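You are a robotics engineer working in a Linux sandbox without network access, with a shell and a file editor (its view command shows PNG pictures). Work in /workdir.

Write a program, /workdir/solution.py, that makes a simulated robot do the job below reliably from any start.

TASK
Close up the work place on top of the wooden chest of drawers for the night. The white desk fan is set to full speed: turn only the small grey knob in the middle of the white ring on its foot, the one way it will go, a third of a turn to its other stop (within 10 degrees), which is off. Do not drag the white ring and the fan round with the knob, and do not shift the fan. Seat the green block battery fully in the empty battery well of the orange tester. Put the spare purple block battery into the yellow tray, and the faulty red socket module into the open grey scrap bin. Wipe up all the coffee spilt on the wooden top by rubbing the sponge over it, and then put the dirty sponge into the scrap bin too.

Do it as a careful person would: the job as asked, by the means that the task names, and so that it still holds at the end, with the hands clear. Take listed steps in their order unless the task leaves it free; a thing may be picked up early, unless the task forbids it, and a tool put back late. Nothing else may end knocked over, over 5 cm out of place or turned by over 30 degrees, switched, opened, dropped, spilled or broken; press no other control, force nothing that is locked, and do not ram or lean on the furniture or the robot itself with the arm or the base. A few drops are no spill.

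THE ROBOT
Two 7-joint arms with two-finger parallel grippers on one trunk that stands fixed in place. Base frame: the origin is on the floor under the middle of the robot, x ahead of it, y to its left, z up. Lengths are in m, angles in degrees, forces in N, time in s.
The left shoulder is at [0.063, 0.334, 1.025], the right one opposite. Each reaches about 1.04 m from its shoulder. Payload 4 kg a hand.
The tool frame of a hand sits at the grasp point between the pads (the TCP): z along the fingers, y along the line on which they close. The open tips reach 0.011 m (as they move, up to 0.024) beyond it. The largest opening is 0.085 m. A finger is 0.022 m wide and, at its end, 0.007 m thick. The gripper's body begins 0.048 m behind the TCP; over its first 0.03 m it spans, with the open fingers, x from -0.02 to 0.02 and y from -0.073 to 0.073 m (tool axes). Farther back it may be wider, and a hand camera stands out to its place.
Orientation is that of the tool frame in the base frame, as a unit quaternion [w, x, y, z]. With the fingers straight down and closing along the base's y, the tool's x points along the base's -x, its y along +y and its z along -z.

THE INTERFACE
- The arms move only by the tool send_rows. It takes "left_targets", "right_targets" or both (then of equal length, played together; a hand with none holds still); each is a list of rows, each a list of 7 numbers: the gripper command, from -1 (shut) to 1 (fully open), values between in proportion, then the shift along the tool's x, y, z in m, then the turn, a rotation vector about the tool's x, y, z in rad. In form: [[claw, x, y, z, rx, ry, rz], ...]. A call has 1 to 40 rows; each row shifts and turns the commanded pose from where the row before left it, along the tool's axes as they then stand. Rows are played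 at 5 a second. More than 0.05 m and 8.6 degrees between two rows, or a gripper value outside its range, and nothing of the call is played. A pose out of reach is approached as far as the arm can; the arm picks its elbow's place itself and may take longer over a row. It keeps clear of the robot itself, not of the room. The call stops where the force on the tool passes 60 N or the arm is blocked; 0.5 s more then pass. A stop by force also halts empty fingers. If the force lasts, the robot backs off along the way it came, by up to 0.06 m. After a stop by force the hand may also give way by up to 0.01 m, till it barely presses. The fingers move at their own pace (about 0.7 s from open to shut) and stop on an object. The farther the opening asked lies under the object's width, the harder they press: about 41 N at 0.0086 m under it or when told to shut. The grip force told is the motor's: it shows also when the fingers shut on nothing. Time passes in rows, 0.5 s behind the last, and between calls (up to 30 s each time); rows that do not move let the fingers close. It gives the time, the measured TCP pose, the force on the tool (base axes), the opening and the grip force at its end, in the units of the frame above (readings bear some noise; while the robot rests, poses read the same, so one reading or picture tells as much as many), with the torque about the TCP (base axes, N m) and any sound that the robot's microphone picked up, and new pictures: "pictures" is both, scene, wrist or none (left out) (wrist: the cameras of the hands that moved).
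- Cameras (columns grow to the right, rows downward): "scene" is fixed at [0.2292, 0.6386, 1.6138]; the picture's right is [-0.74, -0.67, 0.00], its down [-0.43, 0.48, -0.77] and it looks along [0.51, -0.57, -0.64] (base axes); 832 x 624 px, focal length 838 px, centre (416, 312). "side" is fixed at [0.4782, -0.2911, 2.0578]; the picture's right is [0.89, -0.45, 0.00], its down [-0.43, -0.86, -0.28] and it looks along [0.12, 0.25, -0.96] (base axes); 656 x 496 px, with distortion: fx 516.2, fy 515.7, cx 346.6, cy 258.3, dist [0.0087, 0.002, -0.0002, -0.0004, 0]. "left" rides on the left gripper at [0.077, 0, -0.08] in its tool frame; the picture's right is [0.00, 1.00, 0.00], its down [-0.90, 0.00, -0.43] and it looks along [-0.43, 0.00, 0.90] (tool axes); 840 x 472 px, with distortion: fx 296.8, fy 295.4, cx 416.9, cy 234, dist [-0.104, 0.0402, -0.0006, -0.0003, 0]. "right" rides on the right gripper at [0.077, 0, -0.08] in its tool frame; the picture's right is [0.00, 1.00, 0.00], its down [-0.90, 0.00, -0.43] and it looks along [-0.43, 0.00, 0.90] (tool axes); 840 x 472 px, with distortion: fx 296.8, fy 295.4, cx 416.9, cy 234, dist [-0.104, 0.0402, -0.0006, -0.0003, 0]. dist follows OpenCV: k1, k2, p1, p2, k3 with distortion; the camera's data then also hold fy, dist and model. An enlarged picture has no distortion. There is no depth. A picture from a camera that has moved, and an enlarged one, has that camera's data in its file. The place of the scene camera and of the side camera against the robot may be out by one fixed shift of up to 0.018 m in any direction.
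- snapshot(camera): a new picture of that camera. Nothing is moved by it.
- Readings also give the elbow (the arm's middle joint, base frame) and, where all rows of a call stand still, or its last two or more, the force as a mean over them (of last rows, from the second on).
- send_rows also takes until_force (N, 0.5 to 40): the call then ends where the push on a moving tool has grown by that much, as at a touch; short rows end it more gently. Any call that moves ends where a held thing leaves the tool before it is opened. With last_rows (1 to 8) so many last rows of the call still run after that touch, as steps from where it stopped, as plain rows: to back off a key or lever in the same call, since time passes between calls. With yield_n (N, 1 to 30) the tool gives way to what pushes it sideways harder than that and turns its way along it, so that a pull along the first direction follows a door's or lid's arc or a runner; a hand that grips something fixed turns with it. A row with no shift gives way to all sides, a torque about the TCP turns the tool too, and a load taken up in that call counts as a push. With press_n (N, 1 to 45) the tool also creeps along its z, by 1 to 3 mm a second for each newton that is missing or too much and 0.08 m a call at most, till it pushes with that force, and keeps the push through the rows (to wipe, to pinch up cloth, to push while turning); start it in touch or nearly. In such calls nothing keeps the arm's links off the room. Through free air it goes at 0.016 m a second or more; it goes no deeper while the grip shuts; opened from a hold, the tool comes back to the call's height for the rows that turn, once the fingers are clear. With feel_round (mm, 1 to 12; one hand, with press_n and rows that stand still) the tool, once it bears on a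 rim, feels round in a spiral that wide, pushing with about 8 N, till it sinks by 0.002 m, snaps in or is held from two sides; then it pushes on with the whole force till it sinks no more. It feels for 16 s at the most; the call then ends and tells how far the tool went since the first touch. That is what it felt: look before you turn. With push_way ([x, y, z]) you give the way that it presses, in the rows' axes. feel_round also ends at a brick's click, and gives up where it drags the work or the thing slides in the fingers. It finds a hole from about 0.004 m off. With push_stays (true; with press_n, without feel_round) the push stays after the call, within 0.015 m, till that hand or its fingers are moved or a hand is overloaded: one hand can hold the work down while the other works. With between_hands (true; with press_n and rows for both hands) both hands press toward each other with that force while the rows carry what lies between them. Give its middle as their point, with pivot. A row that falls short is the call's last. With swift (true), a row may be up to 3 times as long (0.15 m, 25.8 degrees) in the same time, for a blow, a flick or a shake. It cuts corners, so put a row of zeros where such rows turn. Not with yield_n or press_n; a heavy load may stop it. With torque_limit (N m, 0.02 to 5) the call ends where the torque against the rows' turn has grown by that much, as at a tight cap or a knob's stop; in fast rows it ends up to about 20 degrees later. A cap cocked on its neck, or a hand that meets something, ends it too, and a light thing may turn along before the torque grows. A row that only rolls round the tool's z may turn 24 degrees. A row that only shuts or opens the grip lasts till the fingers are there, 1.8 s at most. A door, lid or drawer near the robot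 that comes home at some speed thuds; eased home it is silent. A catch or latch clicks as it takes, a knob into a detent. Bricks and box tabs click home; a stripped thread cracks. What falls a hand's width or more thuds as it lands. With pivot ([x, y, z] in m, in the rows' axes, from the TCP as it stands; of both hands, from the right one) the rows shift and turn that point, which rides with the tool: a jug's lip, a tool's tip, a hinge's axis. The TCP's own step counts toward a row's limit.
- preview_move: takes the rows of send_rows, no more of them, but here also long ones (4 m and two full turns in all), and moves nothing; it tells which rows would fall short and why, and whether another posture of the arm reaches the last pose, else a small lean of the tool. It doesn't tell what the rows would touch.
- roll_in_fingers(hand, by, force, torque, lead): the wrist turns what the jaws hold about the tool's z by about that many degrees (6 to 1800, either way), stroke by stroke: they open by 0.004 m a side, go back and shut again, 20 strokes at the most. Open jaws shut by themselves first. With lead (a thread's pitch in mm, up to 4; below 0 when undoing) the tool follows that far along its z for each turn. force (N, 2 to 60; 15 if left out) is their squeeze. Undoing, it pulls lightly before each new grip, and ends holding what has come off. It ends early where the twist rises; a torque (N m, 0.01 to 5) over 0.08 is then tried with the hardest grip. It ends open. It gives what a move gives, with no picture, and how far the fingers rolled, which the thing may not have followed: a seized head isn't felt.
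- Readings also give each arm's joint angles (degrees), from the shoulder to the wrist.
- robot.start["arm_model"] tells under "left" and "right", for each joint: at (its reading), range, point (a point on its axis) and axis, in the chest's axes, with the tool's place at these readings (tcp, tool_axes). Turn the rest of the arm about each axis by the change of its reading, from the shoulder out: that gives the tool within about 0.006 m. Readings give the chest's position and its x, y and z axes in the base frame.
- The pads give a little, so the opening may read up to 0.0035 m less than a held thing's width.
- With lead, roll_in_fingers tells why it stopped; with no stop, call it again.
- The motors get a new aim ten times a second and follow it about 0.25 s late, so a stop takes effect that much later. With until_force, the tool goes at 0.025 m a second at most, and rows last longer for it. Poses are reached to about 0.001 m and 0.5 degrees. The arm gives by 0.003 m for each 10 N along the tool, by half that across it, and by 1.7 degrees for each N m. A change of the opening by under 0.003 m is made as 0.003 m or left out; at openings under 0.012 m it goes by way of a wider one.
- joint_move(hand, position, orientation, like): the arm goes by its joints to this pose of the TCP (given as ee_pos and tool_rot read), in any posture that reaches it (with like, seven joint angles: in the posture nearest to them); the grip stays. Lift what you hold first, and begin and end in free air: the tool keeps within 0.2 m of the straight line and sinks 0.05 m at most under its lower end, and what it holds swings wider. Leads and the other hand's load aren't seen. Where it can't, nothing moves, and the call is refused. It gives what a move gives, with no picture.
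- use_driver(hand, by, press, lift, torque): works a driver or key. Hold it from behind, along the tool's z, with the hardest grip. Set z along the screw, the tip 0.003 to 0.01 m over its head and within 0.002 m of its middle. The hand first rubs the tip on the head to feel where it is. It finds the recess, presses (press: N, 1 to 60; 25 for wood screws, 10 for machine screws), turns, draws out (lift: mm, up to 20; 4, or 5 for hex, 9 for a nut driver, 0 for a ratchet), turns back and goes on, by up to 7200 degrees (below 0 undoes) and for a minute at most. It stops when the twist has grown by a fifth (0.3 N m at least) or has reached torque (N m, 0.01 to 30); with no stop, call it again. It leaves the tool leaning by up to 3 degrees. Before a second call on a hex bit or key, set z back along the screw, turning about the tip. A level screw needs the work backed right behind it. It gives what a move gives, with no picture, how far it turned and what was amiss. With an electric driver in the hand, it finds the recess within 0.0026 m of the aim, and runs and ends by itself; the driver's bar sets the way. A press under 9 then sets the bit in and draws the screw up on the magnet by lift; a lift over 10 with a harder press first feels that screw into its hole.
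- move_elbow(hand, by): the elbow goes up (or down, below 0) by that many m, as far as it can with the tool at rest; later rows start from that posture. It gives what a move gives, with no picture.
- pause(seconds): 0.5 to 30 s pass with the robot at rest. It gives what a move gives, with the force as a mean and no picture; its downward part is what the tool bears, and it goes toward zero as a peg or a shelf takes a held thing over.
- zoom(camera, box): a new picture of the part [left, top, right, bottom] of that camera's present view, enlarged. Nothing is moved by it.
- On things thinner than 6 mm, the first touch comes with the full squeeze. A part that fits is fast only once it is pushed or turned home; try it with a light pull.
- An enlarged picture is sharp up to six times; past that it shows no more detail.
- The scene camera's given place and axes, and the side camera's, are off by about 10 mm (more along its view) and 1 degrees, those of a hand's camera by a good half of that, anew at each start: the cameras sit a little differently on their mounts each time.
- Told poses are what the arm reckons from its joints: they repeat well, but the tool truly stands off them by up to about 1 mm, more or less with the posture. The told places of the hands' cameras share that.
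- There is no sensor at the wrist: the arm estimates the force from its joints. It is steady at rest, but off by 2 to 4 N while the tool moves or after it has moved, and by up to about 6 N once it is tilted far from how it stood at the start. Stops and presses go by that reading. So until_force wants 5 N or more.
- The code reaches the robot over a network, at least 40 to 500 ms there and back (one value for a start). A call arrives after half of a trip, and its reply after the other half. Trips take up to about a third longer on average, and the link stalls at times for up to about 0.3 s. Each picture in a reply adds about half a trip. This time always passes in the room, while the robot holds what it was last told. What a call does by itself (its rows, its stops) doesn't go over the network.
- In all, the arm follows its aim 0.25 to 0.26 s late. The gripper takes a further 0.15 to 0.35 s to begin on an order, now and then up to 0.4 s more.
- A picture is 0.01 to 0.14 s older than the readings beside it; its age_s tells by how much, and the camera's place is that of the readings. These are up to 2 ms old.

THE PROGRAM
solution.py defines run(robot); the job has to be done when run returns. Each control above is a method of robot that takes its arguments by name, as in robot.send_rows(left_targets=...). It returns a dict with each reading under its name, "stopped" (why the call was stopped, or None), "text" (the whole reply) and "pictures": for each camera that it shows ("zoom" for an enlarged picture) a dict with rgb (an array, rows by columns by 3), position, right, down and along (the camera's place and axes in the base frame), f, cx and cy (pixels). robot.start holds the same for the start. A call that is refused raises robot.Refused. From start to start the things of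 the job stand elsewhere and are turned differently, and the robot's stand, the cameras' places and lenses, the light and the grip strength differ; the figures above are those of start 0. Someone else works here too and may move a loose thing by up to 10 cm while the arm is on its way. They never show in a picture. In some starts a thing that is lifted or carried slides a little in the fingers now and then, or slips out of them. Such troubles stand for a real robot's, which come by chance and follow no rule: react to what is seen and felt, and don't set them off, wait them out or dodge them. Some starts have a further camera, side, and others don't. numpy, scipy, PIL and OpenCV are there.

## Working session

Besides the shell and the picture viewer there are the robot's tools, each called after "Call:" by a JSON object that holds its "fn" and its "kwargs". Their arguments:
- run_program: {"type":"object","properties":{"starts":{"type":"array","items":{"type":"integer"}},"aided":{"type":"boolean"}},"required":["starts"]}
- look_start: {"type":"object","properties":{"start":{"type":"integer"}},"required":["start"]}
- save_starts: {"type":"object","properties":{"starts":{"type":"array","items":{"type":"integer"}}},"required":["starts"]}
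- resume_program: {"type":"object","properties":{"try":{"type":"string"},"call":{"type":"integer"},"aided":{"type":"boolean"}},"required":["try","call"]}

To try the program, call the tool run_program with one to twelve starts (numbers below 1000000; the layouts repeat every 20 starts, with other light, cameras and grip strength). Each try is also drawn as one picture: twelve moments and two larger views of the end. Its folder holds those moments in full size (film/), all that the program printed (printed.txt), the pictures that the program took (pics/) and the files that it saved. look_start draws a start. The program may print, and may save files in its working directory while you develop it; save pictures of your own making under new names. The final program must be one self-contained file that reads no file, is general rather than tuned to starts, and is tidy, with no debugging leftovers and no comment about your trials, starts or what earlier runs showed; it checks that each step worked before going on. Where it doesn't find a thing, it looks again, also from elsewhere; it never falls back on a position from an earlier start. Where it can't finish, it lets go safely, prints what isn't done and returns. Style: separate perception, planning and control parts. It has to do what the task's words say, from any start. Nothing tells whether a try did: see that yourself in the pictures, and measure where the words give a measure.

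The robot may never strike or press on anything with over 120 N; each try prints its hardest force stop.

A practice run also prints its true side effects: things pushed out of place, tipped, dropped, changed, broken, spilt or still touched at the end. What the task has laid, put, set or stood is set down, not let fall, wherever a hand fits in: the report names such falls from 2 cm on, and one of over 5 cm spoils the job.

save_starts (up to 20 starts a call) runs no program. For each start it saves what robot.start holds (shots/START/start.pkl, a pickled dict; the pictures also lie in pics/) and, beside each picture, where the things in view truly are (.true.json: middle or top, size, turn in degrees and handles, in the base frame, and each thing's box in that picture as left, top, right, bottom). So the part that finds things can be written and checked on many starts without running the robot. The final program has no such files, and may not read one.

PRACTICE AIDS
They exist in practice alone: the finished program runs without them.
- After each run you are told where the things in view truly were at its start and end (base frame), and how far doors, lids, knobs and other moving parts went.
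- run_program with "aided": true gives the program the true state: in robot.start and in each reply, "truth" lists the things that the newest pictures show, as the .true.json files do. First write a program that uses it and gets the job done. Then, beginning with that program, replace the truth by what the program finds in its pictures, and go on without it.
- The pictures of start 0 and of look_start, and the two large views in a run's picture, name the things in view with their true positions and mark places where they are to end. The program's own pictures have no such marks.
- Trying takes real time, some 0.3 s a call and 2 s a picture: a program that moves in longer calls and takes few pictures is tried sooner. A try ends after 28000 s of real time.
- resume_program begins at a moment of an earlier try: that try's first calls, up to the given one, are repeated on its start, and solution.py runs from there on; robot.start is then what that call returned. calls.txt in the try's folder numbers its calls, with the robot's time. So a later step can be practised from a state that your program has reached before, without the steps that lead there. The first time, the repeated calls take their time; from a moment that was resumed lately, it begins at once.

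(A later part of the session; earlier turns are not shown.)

```bash
cd /workdir && ls runs | tail -30 && wc -l src/*.py && cat dev/L.sh && head -c 6000 runs/022_start192/log.txt
```

```text
014_start164
014_start165
014_start166
014_start168
014_start169
014_start170
014_start171
014_start173
014_start175
014_start176
014_start179
015_start169
016_start169
017_start169
018_start169
019_start170
020_start170
021_start6
022_start181
022_start182
022_start183
022_start184
022_start186
022_start187
022_start189
022_start190
022_start192
022_start194
022_start197
022_start198
   174 src/a_geometry.py
   294 src/b1_views.py
   524 src/b2_things.py
   691 src/c_planning.py
   144 src/d_control.py
   584 src/e_job.py
  2411 total
#!/bin/bash
# L.sh run [from-pattern] : log without plain moves
f=$(ls -d /workdir/runs/*$1 | tail -1)/log.txt
awk -v p="${2:-.}" -v q="${3:-ZZZZ}" '$0~p{on=1} $0~q{on=0} on' $f | grep -E -v '^\S+ +\. ' | sed 's/array//g; s/np.float64//g; s/  */ /g' | cut -c1-${W:-220}
[7|1]    . send r 30 [ 0.4908 -0.3995  1.1109] [142 -19 141  76  12  89   1] [-1.2, 0.2, -0.8] 0.0851 0.0 
[8|2]    . send r 1 [ 0.4895 -0.4001  1.1102] [142 -19 142  76  12  89   1] [-0.3, 0.5, 0.5] 0.0851 0.0 
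[14|3]    . send l 30 [0.4899 0.4206 1.1086] [ 15  19  40  75 -13  90  24] [-0.6, -2.3, 1.7] 0.0851 0.0 
[15|4]    . send l 1 [0.4891 0.4198 1.1104] [ 15  19  41  75 -12  90  23] [0.0, -0.2, 2.9] 0.0851 0.1 
[17|5]    . send l 9 [0.5613 0.1196 1.1392] [ 56  14  32  83   7  59 -28] [0.1, 1.2, 1.6] 0.0851 0.0 
[18|6]    . send l 1 [0.5607 0.1208 1.1402] [ 56  13  32  84   6  58 -28] [-1.5, 0.2, 2.2] 0.0851 0.0 
[23|8]    . send l 18 [0.6204 0.1205 1.0608] [26 34  9 58 -2 79 80] [0.2, 0.4, 1.3] 0.0851 0.1 
[27|10]    . send l 18 [0.76   0.1602 1.1408] [ 38  32  36  65 -13  47  -7] [1.4, 0.6, 0.7] 0.0851 0.1 
[31|12]    . send l 15 [0.6608 0.2206 1.06  ] [ 42  32  52  75 -28  63 -76] [-0.2, -1.1, 3.9] 0.0851 0.1 
[33|13]    . move l 0 [0.6608 0.2203 1.0603] [ 33  28  35  74 -16  60 -84] [-0.4, -2.4, 2.4] 0.0851 0.1 
[36|15]    . send l 15 [0.489  0.4202 1.1094] [ 2 17 21 75 -6 89 18] [0.5, -0.7, 0.8] 0.0851 0.1 
[39|16]    . send r 9 [ 0.5603 -0.1201  1.1402] [165 -19 119  84  40  67 -51] [-1.7, 0.0, -2.5] 0.0851 0.0 
[40|17]    . move r 0 [ 0.5602 -0.1198  1.1402] [171 -16 129  84  35  64 -48] [-1.4, -0.2, -2.9] 0.0851 0.0 
[43|19]    . send r 14 [ 0.5962 -0.0627  1.0824] [ 175  -51   90   67   70   96 -111] [-0.7, 0.1, -1.3] 0.0851 0.0 
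[44|20]    . move r 0 [ 0.5959 -0.0629  1.0824] [ 175  -48   95   67   66   93 -109] [0.2, -0.8, -1.3] 0.0851 0.0 
[45|21]    . send r 6 [ 0.5972 -0.0634  1.0809] [ 175  -49   95   67   66   93 -110] [-0.1, -0.7, -1.8] 0.0851 0.0 
[46|22]    . send r 5 [ 0.5983 -0.0636  1.0812] [ 175  -49   95   67   66   93 -111] [-0.4, -0.3, -2.2] 0.0851 0.0 
[46|23]    . send r 5 [ 0.5996 -0.0637  1.0803] [ 175  -49   95   66   66   93 -112] [-1.8, -0.7, -2.0] 0.0851 0.1 
[46|23] TROUBLE the hand does not reach its place
[50|24]    . send r 14 [ 0.6573 -0.4501  1.1937] [159 -50  95  17  77 118  32] [-2.9, 1.2, -1.6] 0.0851 0.0 
[53|25]    . send r 10 [ 0.4891 -0.402   1.1097] [124 -39  89  77  41 101 -26] [-1.2, -1.0, 0.3] 0.0851 0.0 
[54|26]    . send r 1 [ 0.4903 -0.3997  1.1096] [124 -39  89  77  40 101 -26] [-0.6, -0.5, -0.4] 0.0851 0.1 
[56|27]    . send l 9 [0.5594 0.1196 1.1396] [ 37  12   8  83  15  59 -34] [-1.2, -0.1, 1.4] 0.0851 0.1 
[61|29]    . send l 18 [0.6195 0.1195 1.0593] [ 18  34 -10  58  10  79  73] [-0.4, -1.5, 2.2] 0.0851 0.0 
[65|31]    . send l 18 [0.7595 0.1592 1.1404] [ 27  30  15  65   5  46 -19] [-0.7, -1.8, 2.8] 0.0851 0.1 
[69|33]    . send l 15 [0.66   0.2197 1.06  ] [ 31  28  31  75 -13  59 -87] [0.5, -0.8, 1.2] 0.0851 0.1 
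[73|35]    . send l 15 [0.4895 0.42   1.1093] [ 0 17 17 75 -5 88 17] [-0.1, -1.6, 2.8] 0.0851 0.0 
[76|36]    . send r 9 [ 0.5604 -0.1191  1.1414] [158 -27 100  84  52  75 -60] [-1.2, -2.2, -2.7] 0.0851 0.1 
[77|37]    . move r 0 [ 0.5608 -0.1194  1.1409] [167 -18 123  84  37  65 -49] [-1.2, -1.1, -2.1] 0.0851 0.2 
[78|38]    . send r 1 [ 0.5597 -0.1202  1.1399] [167 -18 123  84  37  65 -50] [-1.5, -1.4, -1.5] 0.0851 0.1 
[81|40]    . send r 14 [ 0.5947 -0.0627  1.0819] [ 175  -49   94   67   67   94 -109] [-1.8, -1.5, -1.6] 0.0851 0.0 
[82|41]    . move r 0 [ 0.5945 -0.0627  1.0821] [ 175  -49   94   67   67   94 -109] [-1.8, -1.4, -1.6] 0.0851 0.1 
[82|42]    . send r 6 [ 0.5965 -0.0634  1.0815] [ 175  -49   94   67   67   94 -110] [-1.6, -0.9, -2.3] 0.0851 0.1 
[83|43]    . send r 5 [ 0.5966 -0.0621  1.0794] [ 176  -51   92   67   69   95 -112] [-2.0, -0.8, -0.2] 0.0851 0.0 
[84|44]    . send r 5 [ 0.5966 -0.0623  1.0795] [ 175  -50   93   66   67   94 -112] [-2.1, -1.3, -0.3] 0.0851 0.1 
[84|44] TROUBLE the hand does not reach its place
[88|45]    . send r 14 [ 0.659  -0.4478  1.1933] [160 -49  96  17  76 117  32] [-2.0, 2.4, -2.3] 0.0856 0.0 
[90|46]    . send r 10 [ 0.4905 -0.3998  1.1112] [124 -38  91  76  39 101 -25] [-1.0, -1.1, 0.4] 0.0851 0.1 
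[91|47]    . send r 1 [ 0.4901 -0.4002  1.1089] [124 -39  90  76  39 100 -25] [-0.9, -0.1, 0.0] 0.0851 0.2 
[94|48]    . send l 9 [0.5594 0.1197 1.1396] [ 37  12   8  83  15  59 -35] [-0.2, 0.3, 2.9] 0.0851 0.0 
[98|50]    . send l 18 [0.6196 0.1194 1.0592] [ 16  34 -13  58  12  79  72] [-0.1, -1.1, 1.4] 0.0851 0.0 
[103|52]    . send l 18 [0.7595 0.16   1.14  ] [ 26  30  12  65   7  46 -20] [-1.4, -1.8, 1.9] 0.0851 0.1 
[107|54]    . send l 15 [0.6592 0.219  1.0604] [ 31  28  30  75 -12  59 -87] [0.0, -0.6, 1.2] 0.0851 0.2 
[108|55]    . send l 1 [0.6605 0.22   1.0594] [ 30  28  30  75 -12  59 -87] [-1.2, 0.0, 1.5] 0.0851 0.1 
[111|57]    . send l 15 [0.4909 0.4215 1.1092] [-1 17 16 75 -5 88 17] [0.7, 0.3, 3.0] 0.0851 0.0 
[112|58]    . send l 1 [0.4905 0.42   1.1099] [-1 18 16 74 -5 89 17] [0.4, -0.7, 0.6] 0.0851 0.0 
[115|59]    . send r 9 [ 0.5589 -0.1201  1.1402] [158 -26 102  84  51  73 -59] [-1.2, -1.4, -2.0] 0.0851 0.0 
[117|60]    . move r 0 [ 0.5594 -0.1203  1.1405] [171 -16 129  84  34  64 -47] [-0.2, -1.5, -2.3] 0.0851 0.1 
[119|62]    . send r 14 [ 0.5965 -0.0625  1.082 ] [ 175  -48   95   67   66   93 -110] [-0.7, -0.3, -1.3] 0.0851 0.1 
[120|63]    . move r 0 [ 0.5955 -0.0624  1.0816] [ 175  -48   96   67   66   93 -110] [-0.5, -0.6, -2.2] 0.0851 0.1 
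[121|64]    . send r 5 [ 0.5967 -0.0627  1.0807] [ 175  -48   96   67   65   93 -110] [-0.2, -1.7, -1.1] 0.0851 0.0 
[122|65]    . send r 5 [ 0.5975 -0.062   1.0807] [ 175  -48   96   67   65   92 -111] [0.1, -1.2, -1.2] 0.0851 0.1 
[123|66]    . send r 5 [ 0.599  -0.0624  1.0796] [ 175  -48   96   66   65   92 -112] [-1.9, -1.7, -1.1] 0.0851 0.1 
[123|66] TROUBLE the hand does not reach its place
[123|66] ===== switch the fan off
[123|66] ===== seat the green battery in the tester
[123|66] ===== put the purple battery into the tray
[123|66] ===== put the red module into the scrap bin
[123|66] ===== wipe up the coffee
[123|66] ===== put the sponge into the scrap bin
[126|67]    . send r 14 [ 0.654  -
```

```bash
cd /workdir && cat src/d_control.py
```

```text
# ======================================================================================
# Control
# ======================================================================================

MOST_ROWS = 40
SQUEEZE = 0.008
GUARD = 10.0


class Arm:
    """One arm with its gripper and its camera."""

    def __init__(self, robot, side, readings):
        self.robot, self.side, self.readings = robot, side, readings
        self.mount = Mount(robot.start, side)
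        self.aim, self.asked = self.pose, FULL_OPENING
        self.load, self.grasp = None, None
        self.lens = self.view_of(robot.start['pictures'][side])

    @property
    def pose(self):
        return pose_of(self.readings, self.side)

    @property
    def opening(self):
        return self.readings[self.side + '_gripper_width']

    @property
    def gripping(self):
        return self.readings[self.side + '_grip_force'] > 0.7

    def spheres(self):
        hand = np.vstack([hand_spheres(width) for width in (self.opening, max(self.asked, 0.0))])
        return np.vstack([hand, box_spheres(self.grasp.held, self.load.size)]) if self.load else hand

    # ---- Moving ----

    def send(self, poses, **options):
        """Sends tool poses as the rows of one call; tells whether the arm was stopped."""
        claw = np.clip(2 * self.asked / FULL_OPENING - 1, -1, 1)
        steps = inverse(np.vstack([self.aim[None], poses[:-1]])) @ poses
        turns = Rotation.from_matrix(steps[:, :3, :3]).as_rotvec()
        rows = np.column_stack([np.full(len(poses), claw), steps[:, :3, 3], turns]).tolist()
        reply = self.robot.send_rows(**{self.side + '_targets': rows}, **options)
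        self.readings.update(reply)
        self.aim = self.pose if reply['stopped'] else poses[-1]
        return bool(reply['stopped'])

    def play(self, poses, **options):
        """Moves through tool poses, minding the load; tells whether the arm was stopped."""
        for first in range(0, len(poses), MOST_ROWS):
            stopped = self.send(np.array(poses[first:first + MOST_ROWS]), **options)
            if stopped and self.load:
                self.send(self.aim[None])
            if self.load and not self.gripping:
                kind, self.load = self.load, None
                raise Slipped(f'the {kind.name} slipped out of the fingers')
            if stopped:
                return True
        return False

    def move(self, end, step=0.02):
        """A straight move where nothing should be in the way."""
        if self.play(interpolate(self.side, self.aim, end, step)):
            raise Trouble('the hand was stopped on its way')

    def feel(self, end, force=GUARD):
        """A slow straight move that ends at a touch; tells whether there was one."""
        return self.play(interpolate(self.side, self.aim, end, 0.004, 2.0), until_force=force)

    def travel(self, end, scene):
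        """A move through the air round whatever is in the way."""
        beyond = scene.table.low[0] + 0.04 if self.load else -np.inf
        self.follow(route(self.side, self.aim, end, self.spheres(), scene.solids([self.load]), beyond)[1:])

    def follow(self, waypoints):
        poses = [self.aim]
        for waypoint in waypoints:
            if differ(poses[-1], waypoint, 0.0005, 0.3):
                poses += [*chain(self.side, [poses[-1], waypoint], 0.03 if self.load else 0.04, 7.0), waypoint]
        if self.play(poses[1:] or poses):
            raise Trouble('the hand was stopped on its way')
        wanted = SHOULDER[self.side] + elbow_offset(self.side, self.pose)
        if length(wanted - self.readings[self.side + '_elbow']) > 0.08:
            self.readings.update(self.robot.move_elbow(hand=self.side, by=0.3))
            self.aim = self.pose
        self.settle(waypoints[-1])

    def settle(self, target, tolerance=0.0012):
        """Corrects what the tool is off its target."""
        for _ in range(3):
            if not differ(self.pose, target, tolerance, 0.7):
                return
            self.aim = self.pose
            self.move(target)
        if differ(self.pose, target, 0.004, 2.0):
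            raise Trouble('the hand does not reach its place')

    def withdraw(self, table):
        """Draws the hand back along its fingers till it is clear of the small things on the top."""
        low = table.height + 0.085 - self.aim[2, 3]
        if low > 0:
            self.move(within_reach(self.side, backed(self.aim, min(low / max(-self.aim[2, 2], 0.1), 0.08))))

    # ---- Gripping ----

    def set_opening(self, width):
        self.asked = min(width, FULL_OPENING)
        self.play([self.aim])

    def close_on(self, kind, grasp):
        """Closes the fingers; tells whether they hold something as wide as the thing."""
        expected = grip_opening(kind, grasp.width)
        self.set_opening(expected if kind is SPONGE else expected - SQUEEZE)
        if self.gripping and -0.006 < self.opening - expected < 0.004:
            self.load, self.grasp = kind, grasp
        return self.load is not None

    def let_go(self, room):
        self.load = None
        self.set_opening(self.grasp.width + room)

    # ---- Looking ----

    def hidden(self):
        """What stands in the camera's way, in the tool frame."""
        load = [hull_of(self.grasp.held, np.add(self.load.size, 4 * self.load.tolerance))] if self.load else []
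        return hand_outline(self.opening) + load

    def view_of(self, picture, gains=None):
        return View(picture, self.pose[:3, 3], self.mount, self.hidden(), gains)

    def look(self, gains=None):
        return self.view_of(self.robot.snapshot(camera=self.side)['pictures'][self.side], gains)

    def zoom(self, view, points):
        """An enlarged picture of some points of the present view."""
        pixels, size = view.pixels(points), np.array(view.open.shape[::-1])
        half = np.minimum(np.maximum(np.ptp(pixels, axis=0) / 2 + 12, (70, 40)), size / 2)
        middle = np.clip((pixels.min(axis=0) + pixels.max(axis=0)) / 2, half, size - half)
        box = [int(value) for value in (*(middle - half), *(middle + half))]
        return self.view_of(self.robot.zoom(camera=self.side, box=box)['pictures']['zoom'], view.gains)
```

```bash
cd /workdir && cat src/e_job.py
```

```text
# ======================================================================================
# The job
# ======================================================================================

PARK = {'left': tool_pose((0.49, 0.42, 1.11), 180), 'right': tool_pose((0.49, -0.40, 1.11), 180)}
LOOKOUTS = {'left': [tool_pose((0.56, 0.12, 1.14), 180, 30), tool_pose((0.62, 0.12, 1.06), 80, 10),
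                     tool_pose((0.76, 0.16, 1.14), 180, 42), tool_pose((0.66, 0.22, 1.06), 265, 22)],
            'right': [tool_pose((0.56, -0.12, 1.14), 180, 30), tool_pose((0.62, -0.02, 1.04), 100, 10),
                      tool_pose((0.66, -0.10, 1.04), 265, 20), tool_pose((0.53, -0.33, 1.02), 215, 20)]}
ATTEMPTS = 8
KNOB_TRAVEL = 120.0


class Observer:
    """Moves the hand cameras about and keeps the scene up to date."""

    def __init__(self, robot):
        readings = dict(robot.start)
        self.arms = {side: Arm(robot, side, readings) for side in SIDES}
        self.scene, self.tumbled, self.last_seen = None, set(), {}

    def parked(self, arm):
        return not differ(arm.aim, PARK[arm.side], 0.01, 5.0)

    def park(self, arm):
        if self.parked(arm):
            return
        if self.scene:
            arm.travel(PARK[arm.side], self.scene)
        else:
            arm.follow([PARK[arm.side]])

    def use(self, side):
        """Parks the other arm and gives this one."""
        for arm in self.arms.values():
            if arm.side != side:
                self.park(arm)
        return self.arms[side]

    def survey(self):
        """Calibrates the hand cameras and finds everything on the top."""
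        views = []
        for arm in self.arms.values():
            self.park(arm)
        for offset in ((0, 0, 0), (-0.02, 0.02, 0.0), (-0.02, 0.0, 0.02)):
            views = views[-8:]
            for side, lookouts in LOOKOUTS.items():
                arm = self.use(side)
                for lookout in lookouts:
                    arm.follow([shifted(lookout, offset)])
                    views.append(arm.look())
            scene = Scene(find_table(views, calibrate(views)))
            scene.fan = find_fan(views, scene.table)
            for kind in (BIN, TESTER, TRAY) + LOOSE:
                pose = locate(kind, views, scene.table, scene.poses)
                say('survey', kind.name, pose is not None and versus(kind, pose))
                if pose is not None:
                    scene.poses[kind] = pose
            if scene.fan is not None and BIN in scene.poses:
                scene.clutter = find_clutter(views, scene.table, scene.hulls())
                scene.coffee = spill(find_coffee(views, scene.table, scene.hulls()))
                if TRAY in scene.poses:
                    scene.tray_contents = find_tray_contents(views, scene.poses[TRAY])
                self.scene = scene
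                return
        raise Trouble('the fan and the scrap bin were not both found')

    def look_at(self, points, earlier=()):
        """A view of some points from a new place, by the laden hand or else the better placed one."""
        options = []
        for arm in [arm for arm in self.arms.values() if arm.load] or self.arms.values():
            beyond = self.scene.table.low[0] + 0.04 if arm.load else -np.inf
            option = vantage(arm.side, points, self.scene, arm.aim, arm.spheres(), arm.lens.past(arm.hidden()),
                             [view.eye for view in earlier], beyond)
            if option:
                options.append((option[0] + 0.006 * self.parked(arm), arm.side, option[1]))
        if not options:
            return None
        _, side, pose = min(options, key=lambda option: option[0])
        arm = self.use(side)
        arm.travel(pose, self.scene)
        return arm.look()

    def explore(self, points):
        """Views that together show some points of the top, as far as they lie open."""
        scene, views = self.scene, []
        points = points[clearance(frame(points), np.array([[0, 0, 0.01, 0.008]]), scene.solids(['table'])) > 0]
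        while len(points) and len(views) < 4:
            view = self.look_at(points, views)
            if view is None:
                break
            views.append(view)
            unseen = points[~view.without(scene.hulls()).shows(points)]
            say('explore', len(points), len(unseen))
            if len(unseen) == len(points):
                break
            points = unseen
        return views

    def find(self, kind, views):
        scene = self.scene
        views = [view.without([hull_of(*box) for box in scene.clutter]) for view in views]
        return locate(kind, views, scene.table, scene.others(kind), kind in self.tumbled)

    def search(self, kind):
        """Looks for a thing from several sides around where it was last, and then all over the top."""
        scene, table = self.scene, self.scene.table
        if kind in scene.poses:
            self.last_seen[kind] = scene.poses[kind][:3, 3] if kind is BIN else scene.poses.pop(kind)[:3, 3]
        places, views = ([self.last_seen[kind]] * 3 if kind in self.last_seen else []) + table.sections(), []
        while places and len(views) < 14:
            view = self.look_at(table.around(places.pop(0), 0.1, kind.size[2]), views)
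            if view is None:
                continue
            views.append(view)
            pose = self.find(kind, views)
            say('search', kind.name, len(views), pose is not None and versus(kind, pose))
            if pose is not None and len(closest(views, pose[:3, 3], 2)) == 2:
                scene.poses[kind] = pose
                if kind is TRAY and PURPLE in scene.poses:
                    scene.tray_contents = find_tray_contents(views, pose)
                return pose
            if pose is not None:
                places.insert(0, pose[:3, 3])
        raise Trouble(f'the {kind.name} was not found')

    def need(self, kind):
        """The pose of a thing, which is looked for if it is not known."""
        return self.scene.poses[kind] if kind in self.scene.poses else self.search(kind)

    def update(self, kind, view):
        """Finds a thing anew in a view that should show it; tells whether it does."""
        scene = self.scene
        pose = relocate(kind, [view], scene.table, scene.others(kind), scene.poses[kind])
        say('seen', kind.name, pose is not None and versus(kind, pose))
        if pose is not None:
            scene.poses[kind] = pose
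        return pose is not None

    def notice_changes(self, view, busy_with):
        """Notes other things that a view shows in a new place; tells whether there are any."""
        scene, changed = self.scene, False
        for kind in [kind for kind in scene.poses if kind is not BIN and kind not in busy_with]:
            pose = self.find(kind, [view])
            if (pose is not None and 0.02 < length((pose - scene.poses[kind])[:2, 3]) < 0.15
                    and length(pose[:3, 3] - view.tool[:3, 3]) < 0.2 and view.shows(hull_of(pose, kind.size)).mean() > 0.7):
                say('NOTICED', kind.name, delta(pose, scene.poses[kind]), versus(kind, pose))
                scene.poses[kind], changed = pose, True
        return changed

    def glance(self):
        """A view by the hand that is at work, from where it stands."""
        return min(self.arms.values(), key=self.parked).look()

    def seen_in_bin(self, kind):
        container, views = self.scene.poses[BIN], [self.glance()]
        floor = carry(container, level_grid(-0.045, 0.035, ((-0.035, 0.036), (-0.07, 0.071))).reshape(-1, 3))
        while not lies_in_bin(kind, views[-1], container):
            views.append(self.look_at(floor, views) if len(views) < 3 else None)
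            if views[-1] is None:
                return False
        return True


class Handler(Observer):
    """Takes things and lays them down, checking each move."""

    def __init__(self, robot):
        super().__init__(robot)
        self.rested, self.close_up = None, None

    def holder(self, kind):
        return next((arm for arm in self.arms.values() if arm.load is kind), None)

    def take(self, goal, may_regrasp):
        """Picks a thing up for a goal; gives the arm and the transfer."""
        kind, scene, strict = goal.kind, self.scene, True
        for _ in range(ATTEMPTS):
            pose = self.need(kind)
            transfer = plan_transfer(goal, pose, scene, None, may_regrasp)
            say('plan', kind.name, describe(transfer))
            if transfer is None:
                del scene.poses[kind]
                raise Trouble(f'no way was found to take the {kind.name}')
            arm, grasp = self.use(transfer.grasp.side), transfer.grasp
            if self.approach(arm, kind, grasp, strict) and self.pick(arm, kind, grasp.made(arm.pose, scene.poses[kind])):
                return arm, transfer
            say('MISSED', kind.name, arm.opening)
            arm.set_opening(grasp.width + grasp.room)
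            arm.withdraw(scene.table)
            if not self.update(kind, arm.look()):
                self.search(kind)
            stayed = not moved(scene.poses[kind], pose, 0.006, 8.0)
            if stayed and not strict:
                scene.shunned.append(grasp.tool(pose))
            strict = not stayed
        raise Trouble(f'the {kind.name} could not be taken')

    def approach(self, arm, kind, grasp, strict):
        """Brings the open fingers round a thing, looking on the way; fails if it has been moved.

        If strict, it also fails where a picture does not show the thing well.
        """
        scene, planned = self.scene, self.scene.poses[kind]

        def still_there(view):
            return (self.update(kind, view) or not strict) and not differ(scene.poses[kind], planned, 0.006, 8.0)

        arm.asked = min(grasp.width + grasp.room, FULL_OPENING)
        arm.travel(within_reach(arm.side, backed(grasp.tool(planned), HOVER)), scene)
        view = arm.look()
        if not still_there(view) or strict and self.notice_changes(view, [kind]):
            return False
        arm.move(backed(grasp.tool(scene.poses[kind]), 0.03))
        if not still_there(arm.look()) or arm.feel(grasp.tool(scene.poses[kind])):
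            return False
        return still_there(arm.look()) and not differ(arm.pose, grasp.tool(scene.poses[kind]), 0.004, 6.0)

    def pick(self, arm, kind, grasp):
        """Closes the fingers and lifts what is between them; tells whether it is the thing."""
        if not arm.close_on(kind, grasp):
            return False
        self.rested = self.scene.poses.pop(kind)
        self.last_seen[kind] = self.rested[:3, 3]
        if kind is GREEN:
            self.close_up = self.look_at_load(arm), grasp.held
        arm.move(shifted(arm.aim, 0.012 * Z), 0.006)
        arm.move(within_reach(arm.side, shifted(arm.aim, 0.03 * lift_way(arm.aim))), 0.01)
        return True

    def check_hold(self, arm):
        """Notes how far the green battery has slid in the fingers."""
        arm.grasp = replace(arm.grasp, held=find_held(GREEN, *self.close_up, self.look_at_load(arm)))
        say('held', true_held(arm))

    @staticmethod
    def look_at_load(arm):
        return arm.zoom(arm.look(), hull_of(arm.pose @ arm.grasp.held, arm.load.size))

    def fetch(self, goal):
        """Gets a thing into a hand so that it suits its goal; gives the arm and the transfer."""
        for regrasps in range(4):
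            arm = self.holder(goal.kind)
            if arm:
                transfer = plan_transfer(goal, self.rested, self.scene, arm.grasp, not regrasps)
                transfer = transfer or plan_set_down(goal.kind, self.rested, self.scene, arm.grasp)
                say('plan on', describe(transfer))
            else:
                arm, transfer = self.take(goal, not regrasps)
            if transfer.goal is goal:
                return arm, transfer
            self.deliver(arm, transfer)
        raise Trouble(f'no suitable grip on the {goal.kind.name} was found')

    def line_up(self, arm, transfer):
        """Looks at the goal from above; gives the transfer as it then fits, or None."""
        scene, goal = self.scene, transfer.goal
        arm.travel(within_reach(arm.side, backed(transfer.release.entry, goal.stand_off)), scene)
        view = arm.look()
        changed = self.notice_changes(view, [goal.container])
        if goal.container is None:
            return None if changed else transfer
        planned = scene.poses[goal.container]
        if not self.update(goal.container, view):
            if moved(self.search(goal.container), planned, 0.012, 6.0):
                return None
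        elif goal.container is TESTER:
            top = hull_of(scene.poses[TESTER], TESTER.size)[1::2]
            scene.poses[TESTER] = sharpen(TESTER, scene.poses[TESTER], [arm.zoom(view, top)])
            say('zoomed', versus(TESTER, scene.poses[TESTER]))
        if goal.container is TESTER:
            self.check_hold(arm)
        elif not changed and not moved(scene.poses[goal.container], planned, 0.004, 2.0):
            return transfer
        return next(iter(transfers(goal, [arm.grasp], self.rested, scene)), None)

    def deliver(self, arm, transfer):
        """Sets the thing in the hand down as planned, or keeps it if the way is not free."""
        transfer = self.line_up(arm, transfer)
        if transfer is None:
            return
        scene, goal, release = self.scene, transfer.goal, transfer.release
        arm.travel(release.entry, scene)
        if goal.container is TESTER:
            arrived = self.enter_well(arm, transfer.place)
        else:
            arm.feel(release.pose)
            arrived = arm.pose[2, 3] - release.pose[2, 3] < goal.leeway(release)
        say('release', arrived, delta(arm.pose, release.pose), 'fall', round(release.fall * 1000), true_low(goal.kind))
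        if arrived:
            scene.poses[goal.kind] = settled(goal.kind, transfer.place)
            if goal.kind is SPONGE:
                self.part_from_sponge(arm, release, goal.room)
            else:
                arm.let_go(goal.room)
        else:
            scene.shunned.append(release.pose)
        arm.move(release.entry, 0.015)
        say('after', true_low(goal.kind))

    @staticmethod
    def part_from_sponge(arm, release, room):
        """Opens in two stages; foam that clings to a finger follows it, and is raised till it comes off."""
        way = release.entry[:3, 3] - arm.pose[:3, 3]
        rise = np.clip(0.045 - release.fall - (arm.pose - release.pose)[2, 3], 0.01, 0.022)
        perch = shifted(arm.pose, rise / way[2] * way)
        for _ in range(20):
            arm.let_go(0.002)
            before = arm.look()
            arm.let_go(room)
            if not sponge_stirred(before, arm.look(before.gains)):
                return
            arm.move(perch)

    def enter_well(self, arm, place):
        """Brings the battery into the mouth of the well; tells whether both its ends are in."""
        tester = self.scene.poses[TESTER]
        for sideways in (0.0, 0.002, -0.002, 0.0035, -0.0035):
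            above, *way = way_into_well(tester @ WELL, place, sideways) @ inverse(arm.grasp.held)
            arm.feel(above)
            arm.settle(above, 0.0005)
            for pose in way:
                if arm.feel(pose):
                    break
            self.check_hold(arm)
            underside = np.sort(hull_of(arm.pose @ arm.grasp.held, GREEN.size)[:, 2])[:4]
            say('well', sideways, delta(arm.pose, way[-1]), (underside - tester[2, 3] - TESTER.size[2] / 2) * 1000)
            if underside.max() < tester[2, 3] + TESTER.size[2] / 2 - 0.002:
                return True
            arm.move(shifted(arm.aim, 0.016 * Z), 0.006)
        return False

    def lost(self, kind):
        """Gets the hand clear after a slip and notes where to look for the thing."""
        for arm in self.arms.values():
            if not self.parked(arm):
                self.last_seen[kind] = (arm.pose @ arm.grasp.held)[:3, 3]
                arm.let_go(RELEASE_ROOM)
                arm.withdraw(self.scene.table)
        self.tumbled.add(kind)

    def bring(self, goal, arrived):
        """Brings a thing to its goal, and again until arrived(kind) finds it there."""
        for _ in range(ATTEMPTS):
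            try:
                self.need(goal.container)
                if not self.holder(goal.kind) and arrived(goal.kind):
                    return
                self.deliver(*self.fetch(goal))
            except Slipped:
                say('SLIP', goal.kind.name, true_low(goal.kind))
                self.lost(goal.kind)
        raise Trouble(f'the {goal.kind.name} did not get into the {goal.container.name}')

    def regroup(self):
        """Frees the hands from what they touch, so that a step can be begun anew."""
        for arm in self.arms.values():
            if arm.gripping and not arm.load:
                arm.set_opening(arm.opening + 0.02)
            if self.scene:
                arm.withdraw(self.scene.table)

    def free_hands(self):
        """Lays whatever is still held on a free spot of the top."""
        for arm in self.arms.values():
            for _ in range(3):
                if arm.load:
                    self.deliver(arm, plan_set_down(arm.load, self.rested, self.scene, arm.grasp))

    def stand_clear(self):
        for arm in self.arms.values():
            self.park(arm)


class Job(Handler):
    """The steps of the task."""

    def __init__(self, robot):
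        super().__init__(robot)
        self.full_speed = None

    # ---- The fan ----

    def switch_fan_off(self):
        scene = self.scene
        arm = self.use('right' if scene.fan[1, 3] < 0 else 'left')
        centre = scene.fan[:3, 3] + KNOB_HEIGHT * Z
        azimuth = heading(centre - SHOULDER[arm.side])
        gate = tool_pose(centre - 0.16 * direction(azimuth) + 0.137 * Z, azimuth + 180, 25, azimuth)
        if length(arm.aim[:3, 3] - centre) > 0.12:
            arm.travel(gate, scene)
        for attempt in range(ATTEMPTS):
            arm.follow([at_knob(centre, azimuth + (0, -12, 12)[attempt % 3] * (attempt > 1), 0.08)])
            arm.set_opening(FULL_OPENING)
            view = arm.zoom(arm.look(), centre + circle(0.03, 0.0))
            knob = fit_knob([view], centre)
            if knob is None:
                continue
            centre, fin = knob, fin_heading(view, knob)
            if self.full_speed is None:
                self.full_speed = fin
                error = wrap(fin + KNOB_TRAVEL - heading(scene.fan[:, 0]), 180.0)
                scene.fan = turned(shifted(scene.fan, centre - scene.fan[:3, 3] - KNOB_HEIGHT * Z), np.clip(error, -15, 15))
            left = KNOB_TRAVEL / 2 - wrap(fin - self.full_speed - KNOB_TRAVEL / 2, 180.0)
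            say('knob', centre, fin, left, heading(scene.fan[:, 0]))
            if left < 6.0:
                arm.follow([gate])
                return
            strokes = int(np.ceil(left / 65.0))
            for _ in range(strokes):
                self.turn_knob(arm, centre, (left - 3.0) / strokes)
        raise Trouble('the knob was not seen at its other stop')

    def turn_knob(self, arm, centre, angle):
        """Grips the knob from the side, above the white ring, and swings round its axis."""
        first = heading(self.scene.fan[:, 0]) - 30.0
        arm.set_opening(2 * KNOB_RADIUS + 0.023)
        arm.follow([at_knob(centre, first, 0.05)])
        arm.move(at_knob(centre, first), 0.01)
        arm.set_opening(2 * KNOB_RADIUS - 0.0025)
        if arm.gripping and abs(arm.opening - 2 * KNOB_RADIUS) < 0.005:
            arm.play([at_knob(centre, first + turn) for turn in np.linspace(0, angle, int(angle / 3) + 2)[1:]])
        arm.set_opening(2 * KNOB_RADIUS + 0.023)
        arm.move(backed(arm.aim, 0.05))

    # ---- The batteries and the module ----

    def seat_battery(self):
        self.bring(IntoWell(GREEN), self.seated)

    def seated(self, kind):
        """Presses on both ends of the battery; takes it out again if it stands proud."""
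        scene = self.scene
        well = scene.poses[TESTER] @ WELL
        if length((self.need(kind) - well)[:2, 3]) > 0.012:
            return False
        side, touches = plan_touches(carry(well, [(x, 0, kind.size[2] / 2) for x in (-0.016, 0.016)]), scene)
        arm = self.use(side)
        arm.withdraw(scene.table)
        arm.set_opening(0.0)
        heights = np.array([self.probe(arm, touch) for touch in touches])
        say('probe', heights * 1000, true_low(GREEN))
        arm.withdraw(scene.table)
        arm.set_opening(FULL_OPENING)
        scene.poses[kind] = well
        if np.abs(heights).max() < 0.003 and np.ptp(heights) < 0.002:
            return True
        if heights.max() < 0 or not self.pull_out(kind, well, heights):
            self.tumbled.add(kind)
            self.search(kind)
        return False

    def probe(self, arm, touch):
        """Presses down with the fingertips; gives how much too high they stop."""
        above = shifted(touch, 0.022 * Z)
        arm.travel(above, self.scene)
        arm.feel(shifted(touch, -0.008 * Z))
        height = arm.pose[2, 3] - touch[2, 3]
        arm.move(above, 0.008)
        return height

    def pull_out(self, kind, well, heights):
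        """Takes a battery that sticks askew in the well by its raised end, and lays it down."""
        slope = np.degrees(np.arctan2(heights[0] - heights[1], 0.032))
        end = well @ frame((-0.01 * np.sign(slope), 0.0, 0.008))
        for grasp in ways_to_take(kind, end, IntoWell(kind).grasps(end), self.scene)[:1]:
            arm = self.use(grasp.side)
            arm.set_opening(grasp.width + grasp.room)
            arm.travel(shifted(grasp.tool(end), 0.025 * Z), self.scene)
            arm.feel(shifted(grasp.tool(end), -0.0015 * Z))
            if self.pick(arm, kind, replace(grasp, held=inverse(arm.pose) @ well @ frame(heights.mean() * Z, spin(Y, slope)))):
                self.free_hands()
                return True
            arm.set_opening(grasp.width + grasp.room)
            arm.withdraw(self.scene.table)
        return False

    def store_spare(self):
        self.bring(IntoTray(PURPLE), self.in_tray)

    def in_tray(self, kind):
        tray = self.scene.poses[TRAY]
        if within(tray, TRAY.size, self.need(kind)[None, :3, 3])[0] and not self.update(kind, self.glance()):
            self.search(kind)
        return within(tray, TRAY.size, hull_of(self.scene.poses[kind], kind.size)).all()

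    def scrap_module(self):
        self.bring(IntoBin(MODULE), self.in_bin)

    def in_bin(self, kind):
        def over_bin(place, margin=0.0):
            return within(poses[BIN], BIN.size, place[None], margin)[0]

        poses = self.scene.poses
        if kind in poses and over_bin(poses[kind][:3, 3]):
            self.last_seen[kind] = poses.pop(kind)[:3, 3]
        if kind not in poses and over_bin(self.last_seen.get(kind, poses[BIN][:3, 3]), 0.1) and self.seen_in_bin(kind):
            return True
        return over_bin(self.need(kind)[:3, 3])

    # ---- The coffee ----

    def wipe_up_coffee(self):
        scene, table = self.scene, self.scene.table
        for section in table.sections():
            if not len(scene.coffee):
                scene.coffee = spill(find_coffee(self.explore(table.around(section, 0.1)), table, scene.hulls()))
        if not len(scene.coffee):
            raise Trouble('no coffee was found')
        area = table.near(scene.coffee, 0.04)
        for _ in range(ATTEMPTS):
            try:
                self.rub(self.holder(SPONGE) or self.fetch(ForWiping(SPONGE))[0])
                views = self.explore(area)
            except Slipped:
                say('SLIP', 'sponge', true_low(SPONGE))
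                self.lost(SPONGE)
                continue
            if not views:
                raise Trouble('the wiped place could not be looked at')
            wet = [patch for patch in find_coffee(views, table, scene.hulls())
                   if length(area - patch.mean(axis=0)).min() < 0.015]
            say('coffee left', [(len(patch), patch.mean(axis=0).round(3)) for patch in wet])
            scene.coffee = np.vstack([np.zeros((0, 3))] + wet)
            if not wet:
                return
        raise Trouble('some coffee is left')

    def rub(self, arm):
        """Rubs the sponge to and fro over the coffee."""
        scene = self.scene
        strokes, _ = plan_strokes(arm.side, arm.grasp, self.rested, scene.coffee[::2], scene)
        say('strokes', len(strokes), _)
        if not strokes:
            self.free_hands()
        for start, end in strokes:
            arm.travel(shifted(start, 0.025 * Z), scene)
            arm.feel(shifted(start, -0.004 * Z), 12.0)
            say('press', round(1000 * (arm.pose[2, 3] - start[2, 3]), 1), arm.readings[arm.side + '_wrist_force'])
            start, end = (shifted(pose, (arm.aim[2, 3] - pose[2, 3]) * Z) for pose in (start, end))
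            arm.move(end, 0.015)
            arm.move(start, 0.015)
            arm.move(shifted(start, 0.03 * Z))

    def scrap_sponge(self):
        self.bring(IntoBin(SPONGE), self.in_bin)


def carry_out(robot, job, step):
    """Tries a step up to three times; gives what went wrong, or None."""
    fault = None
    for _ in range(3):
        try:
            if fault:
                job.regroup()
            step()
            return None
        except (Trouble, robot.Refused) as trouble:
            say('TROUBLE', trouble)
            fault = trouble
    return fault


def run(robot):
    job = Job(robot)
    steps = {'switch the fan off': job.switch_fan_off,
             'seat the green battery in the tester': job.seat_battery,
             'put the purple battery into the tray': job.store_spare,
             'put the red module into the scrap bin': job.scrap_module,
             'wipe up the coffee': job.wipe_up_coffee,
             'put the sponge into the scrap bin': job.scrap_sponge}
    blind = carry_out(robot, job, job.survey)
    for name, step in steps.items():
        say('=====', name)
        fault = blind or carry_out(robot, job, step)
        if fault:
            print(f'Not done: {name} ({fault}).')
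            carry_out(robot, job, job.regroup)
            carry_out(robot, job, job.free_hands)
    fault = carry_out(robot, job, job.stand_clear)
    if fault:
        print(f'Not done: take the hands away ({fault}).')
```

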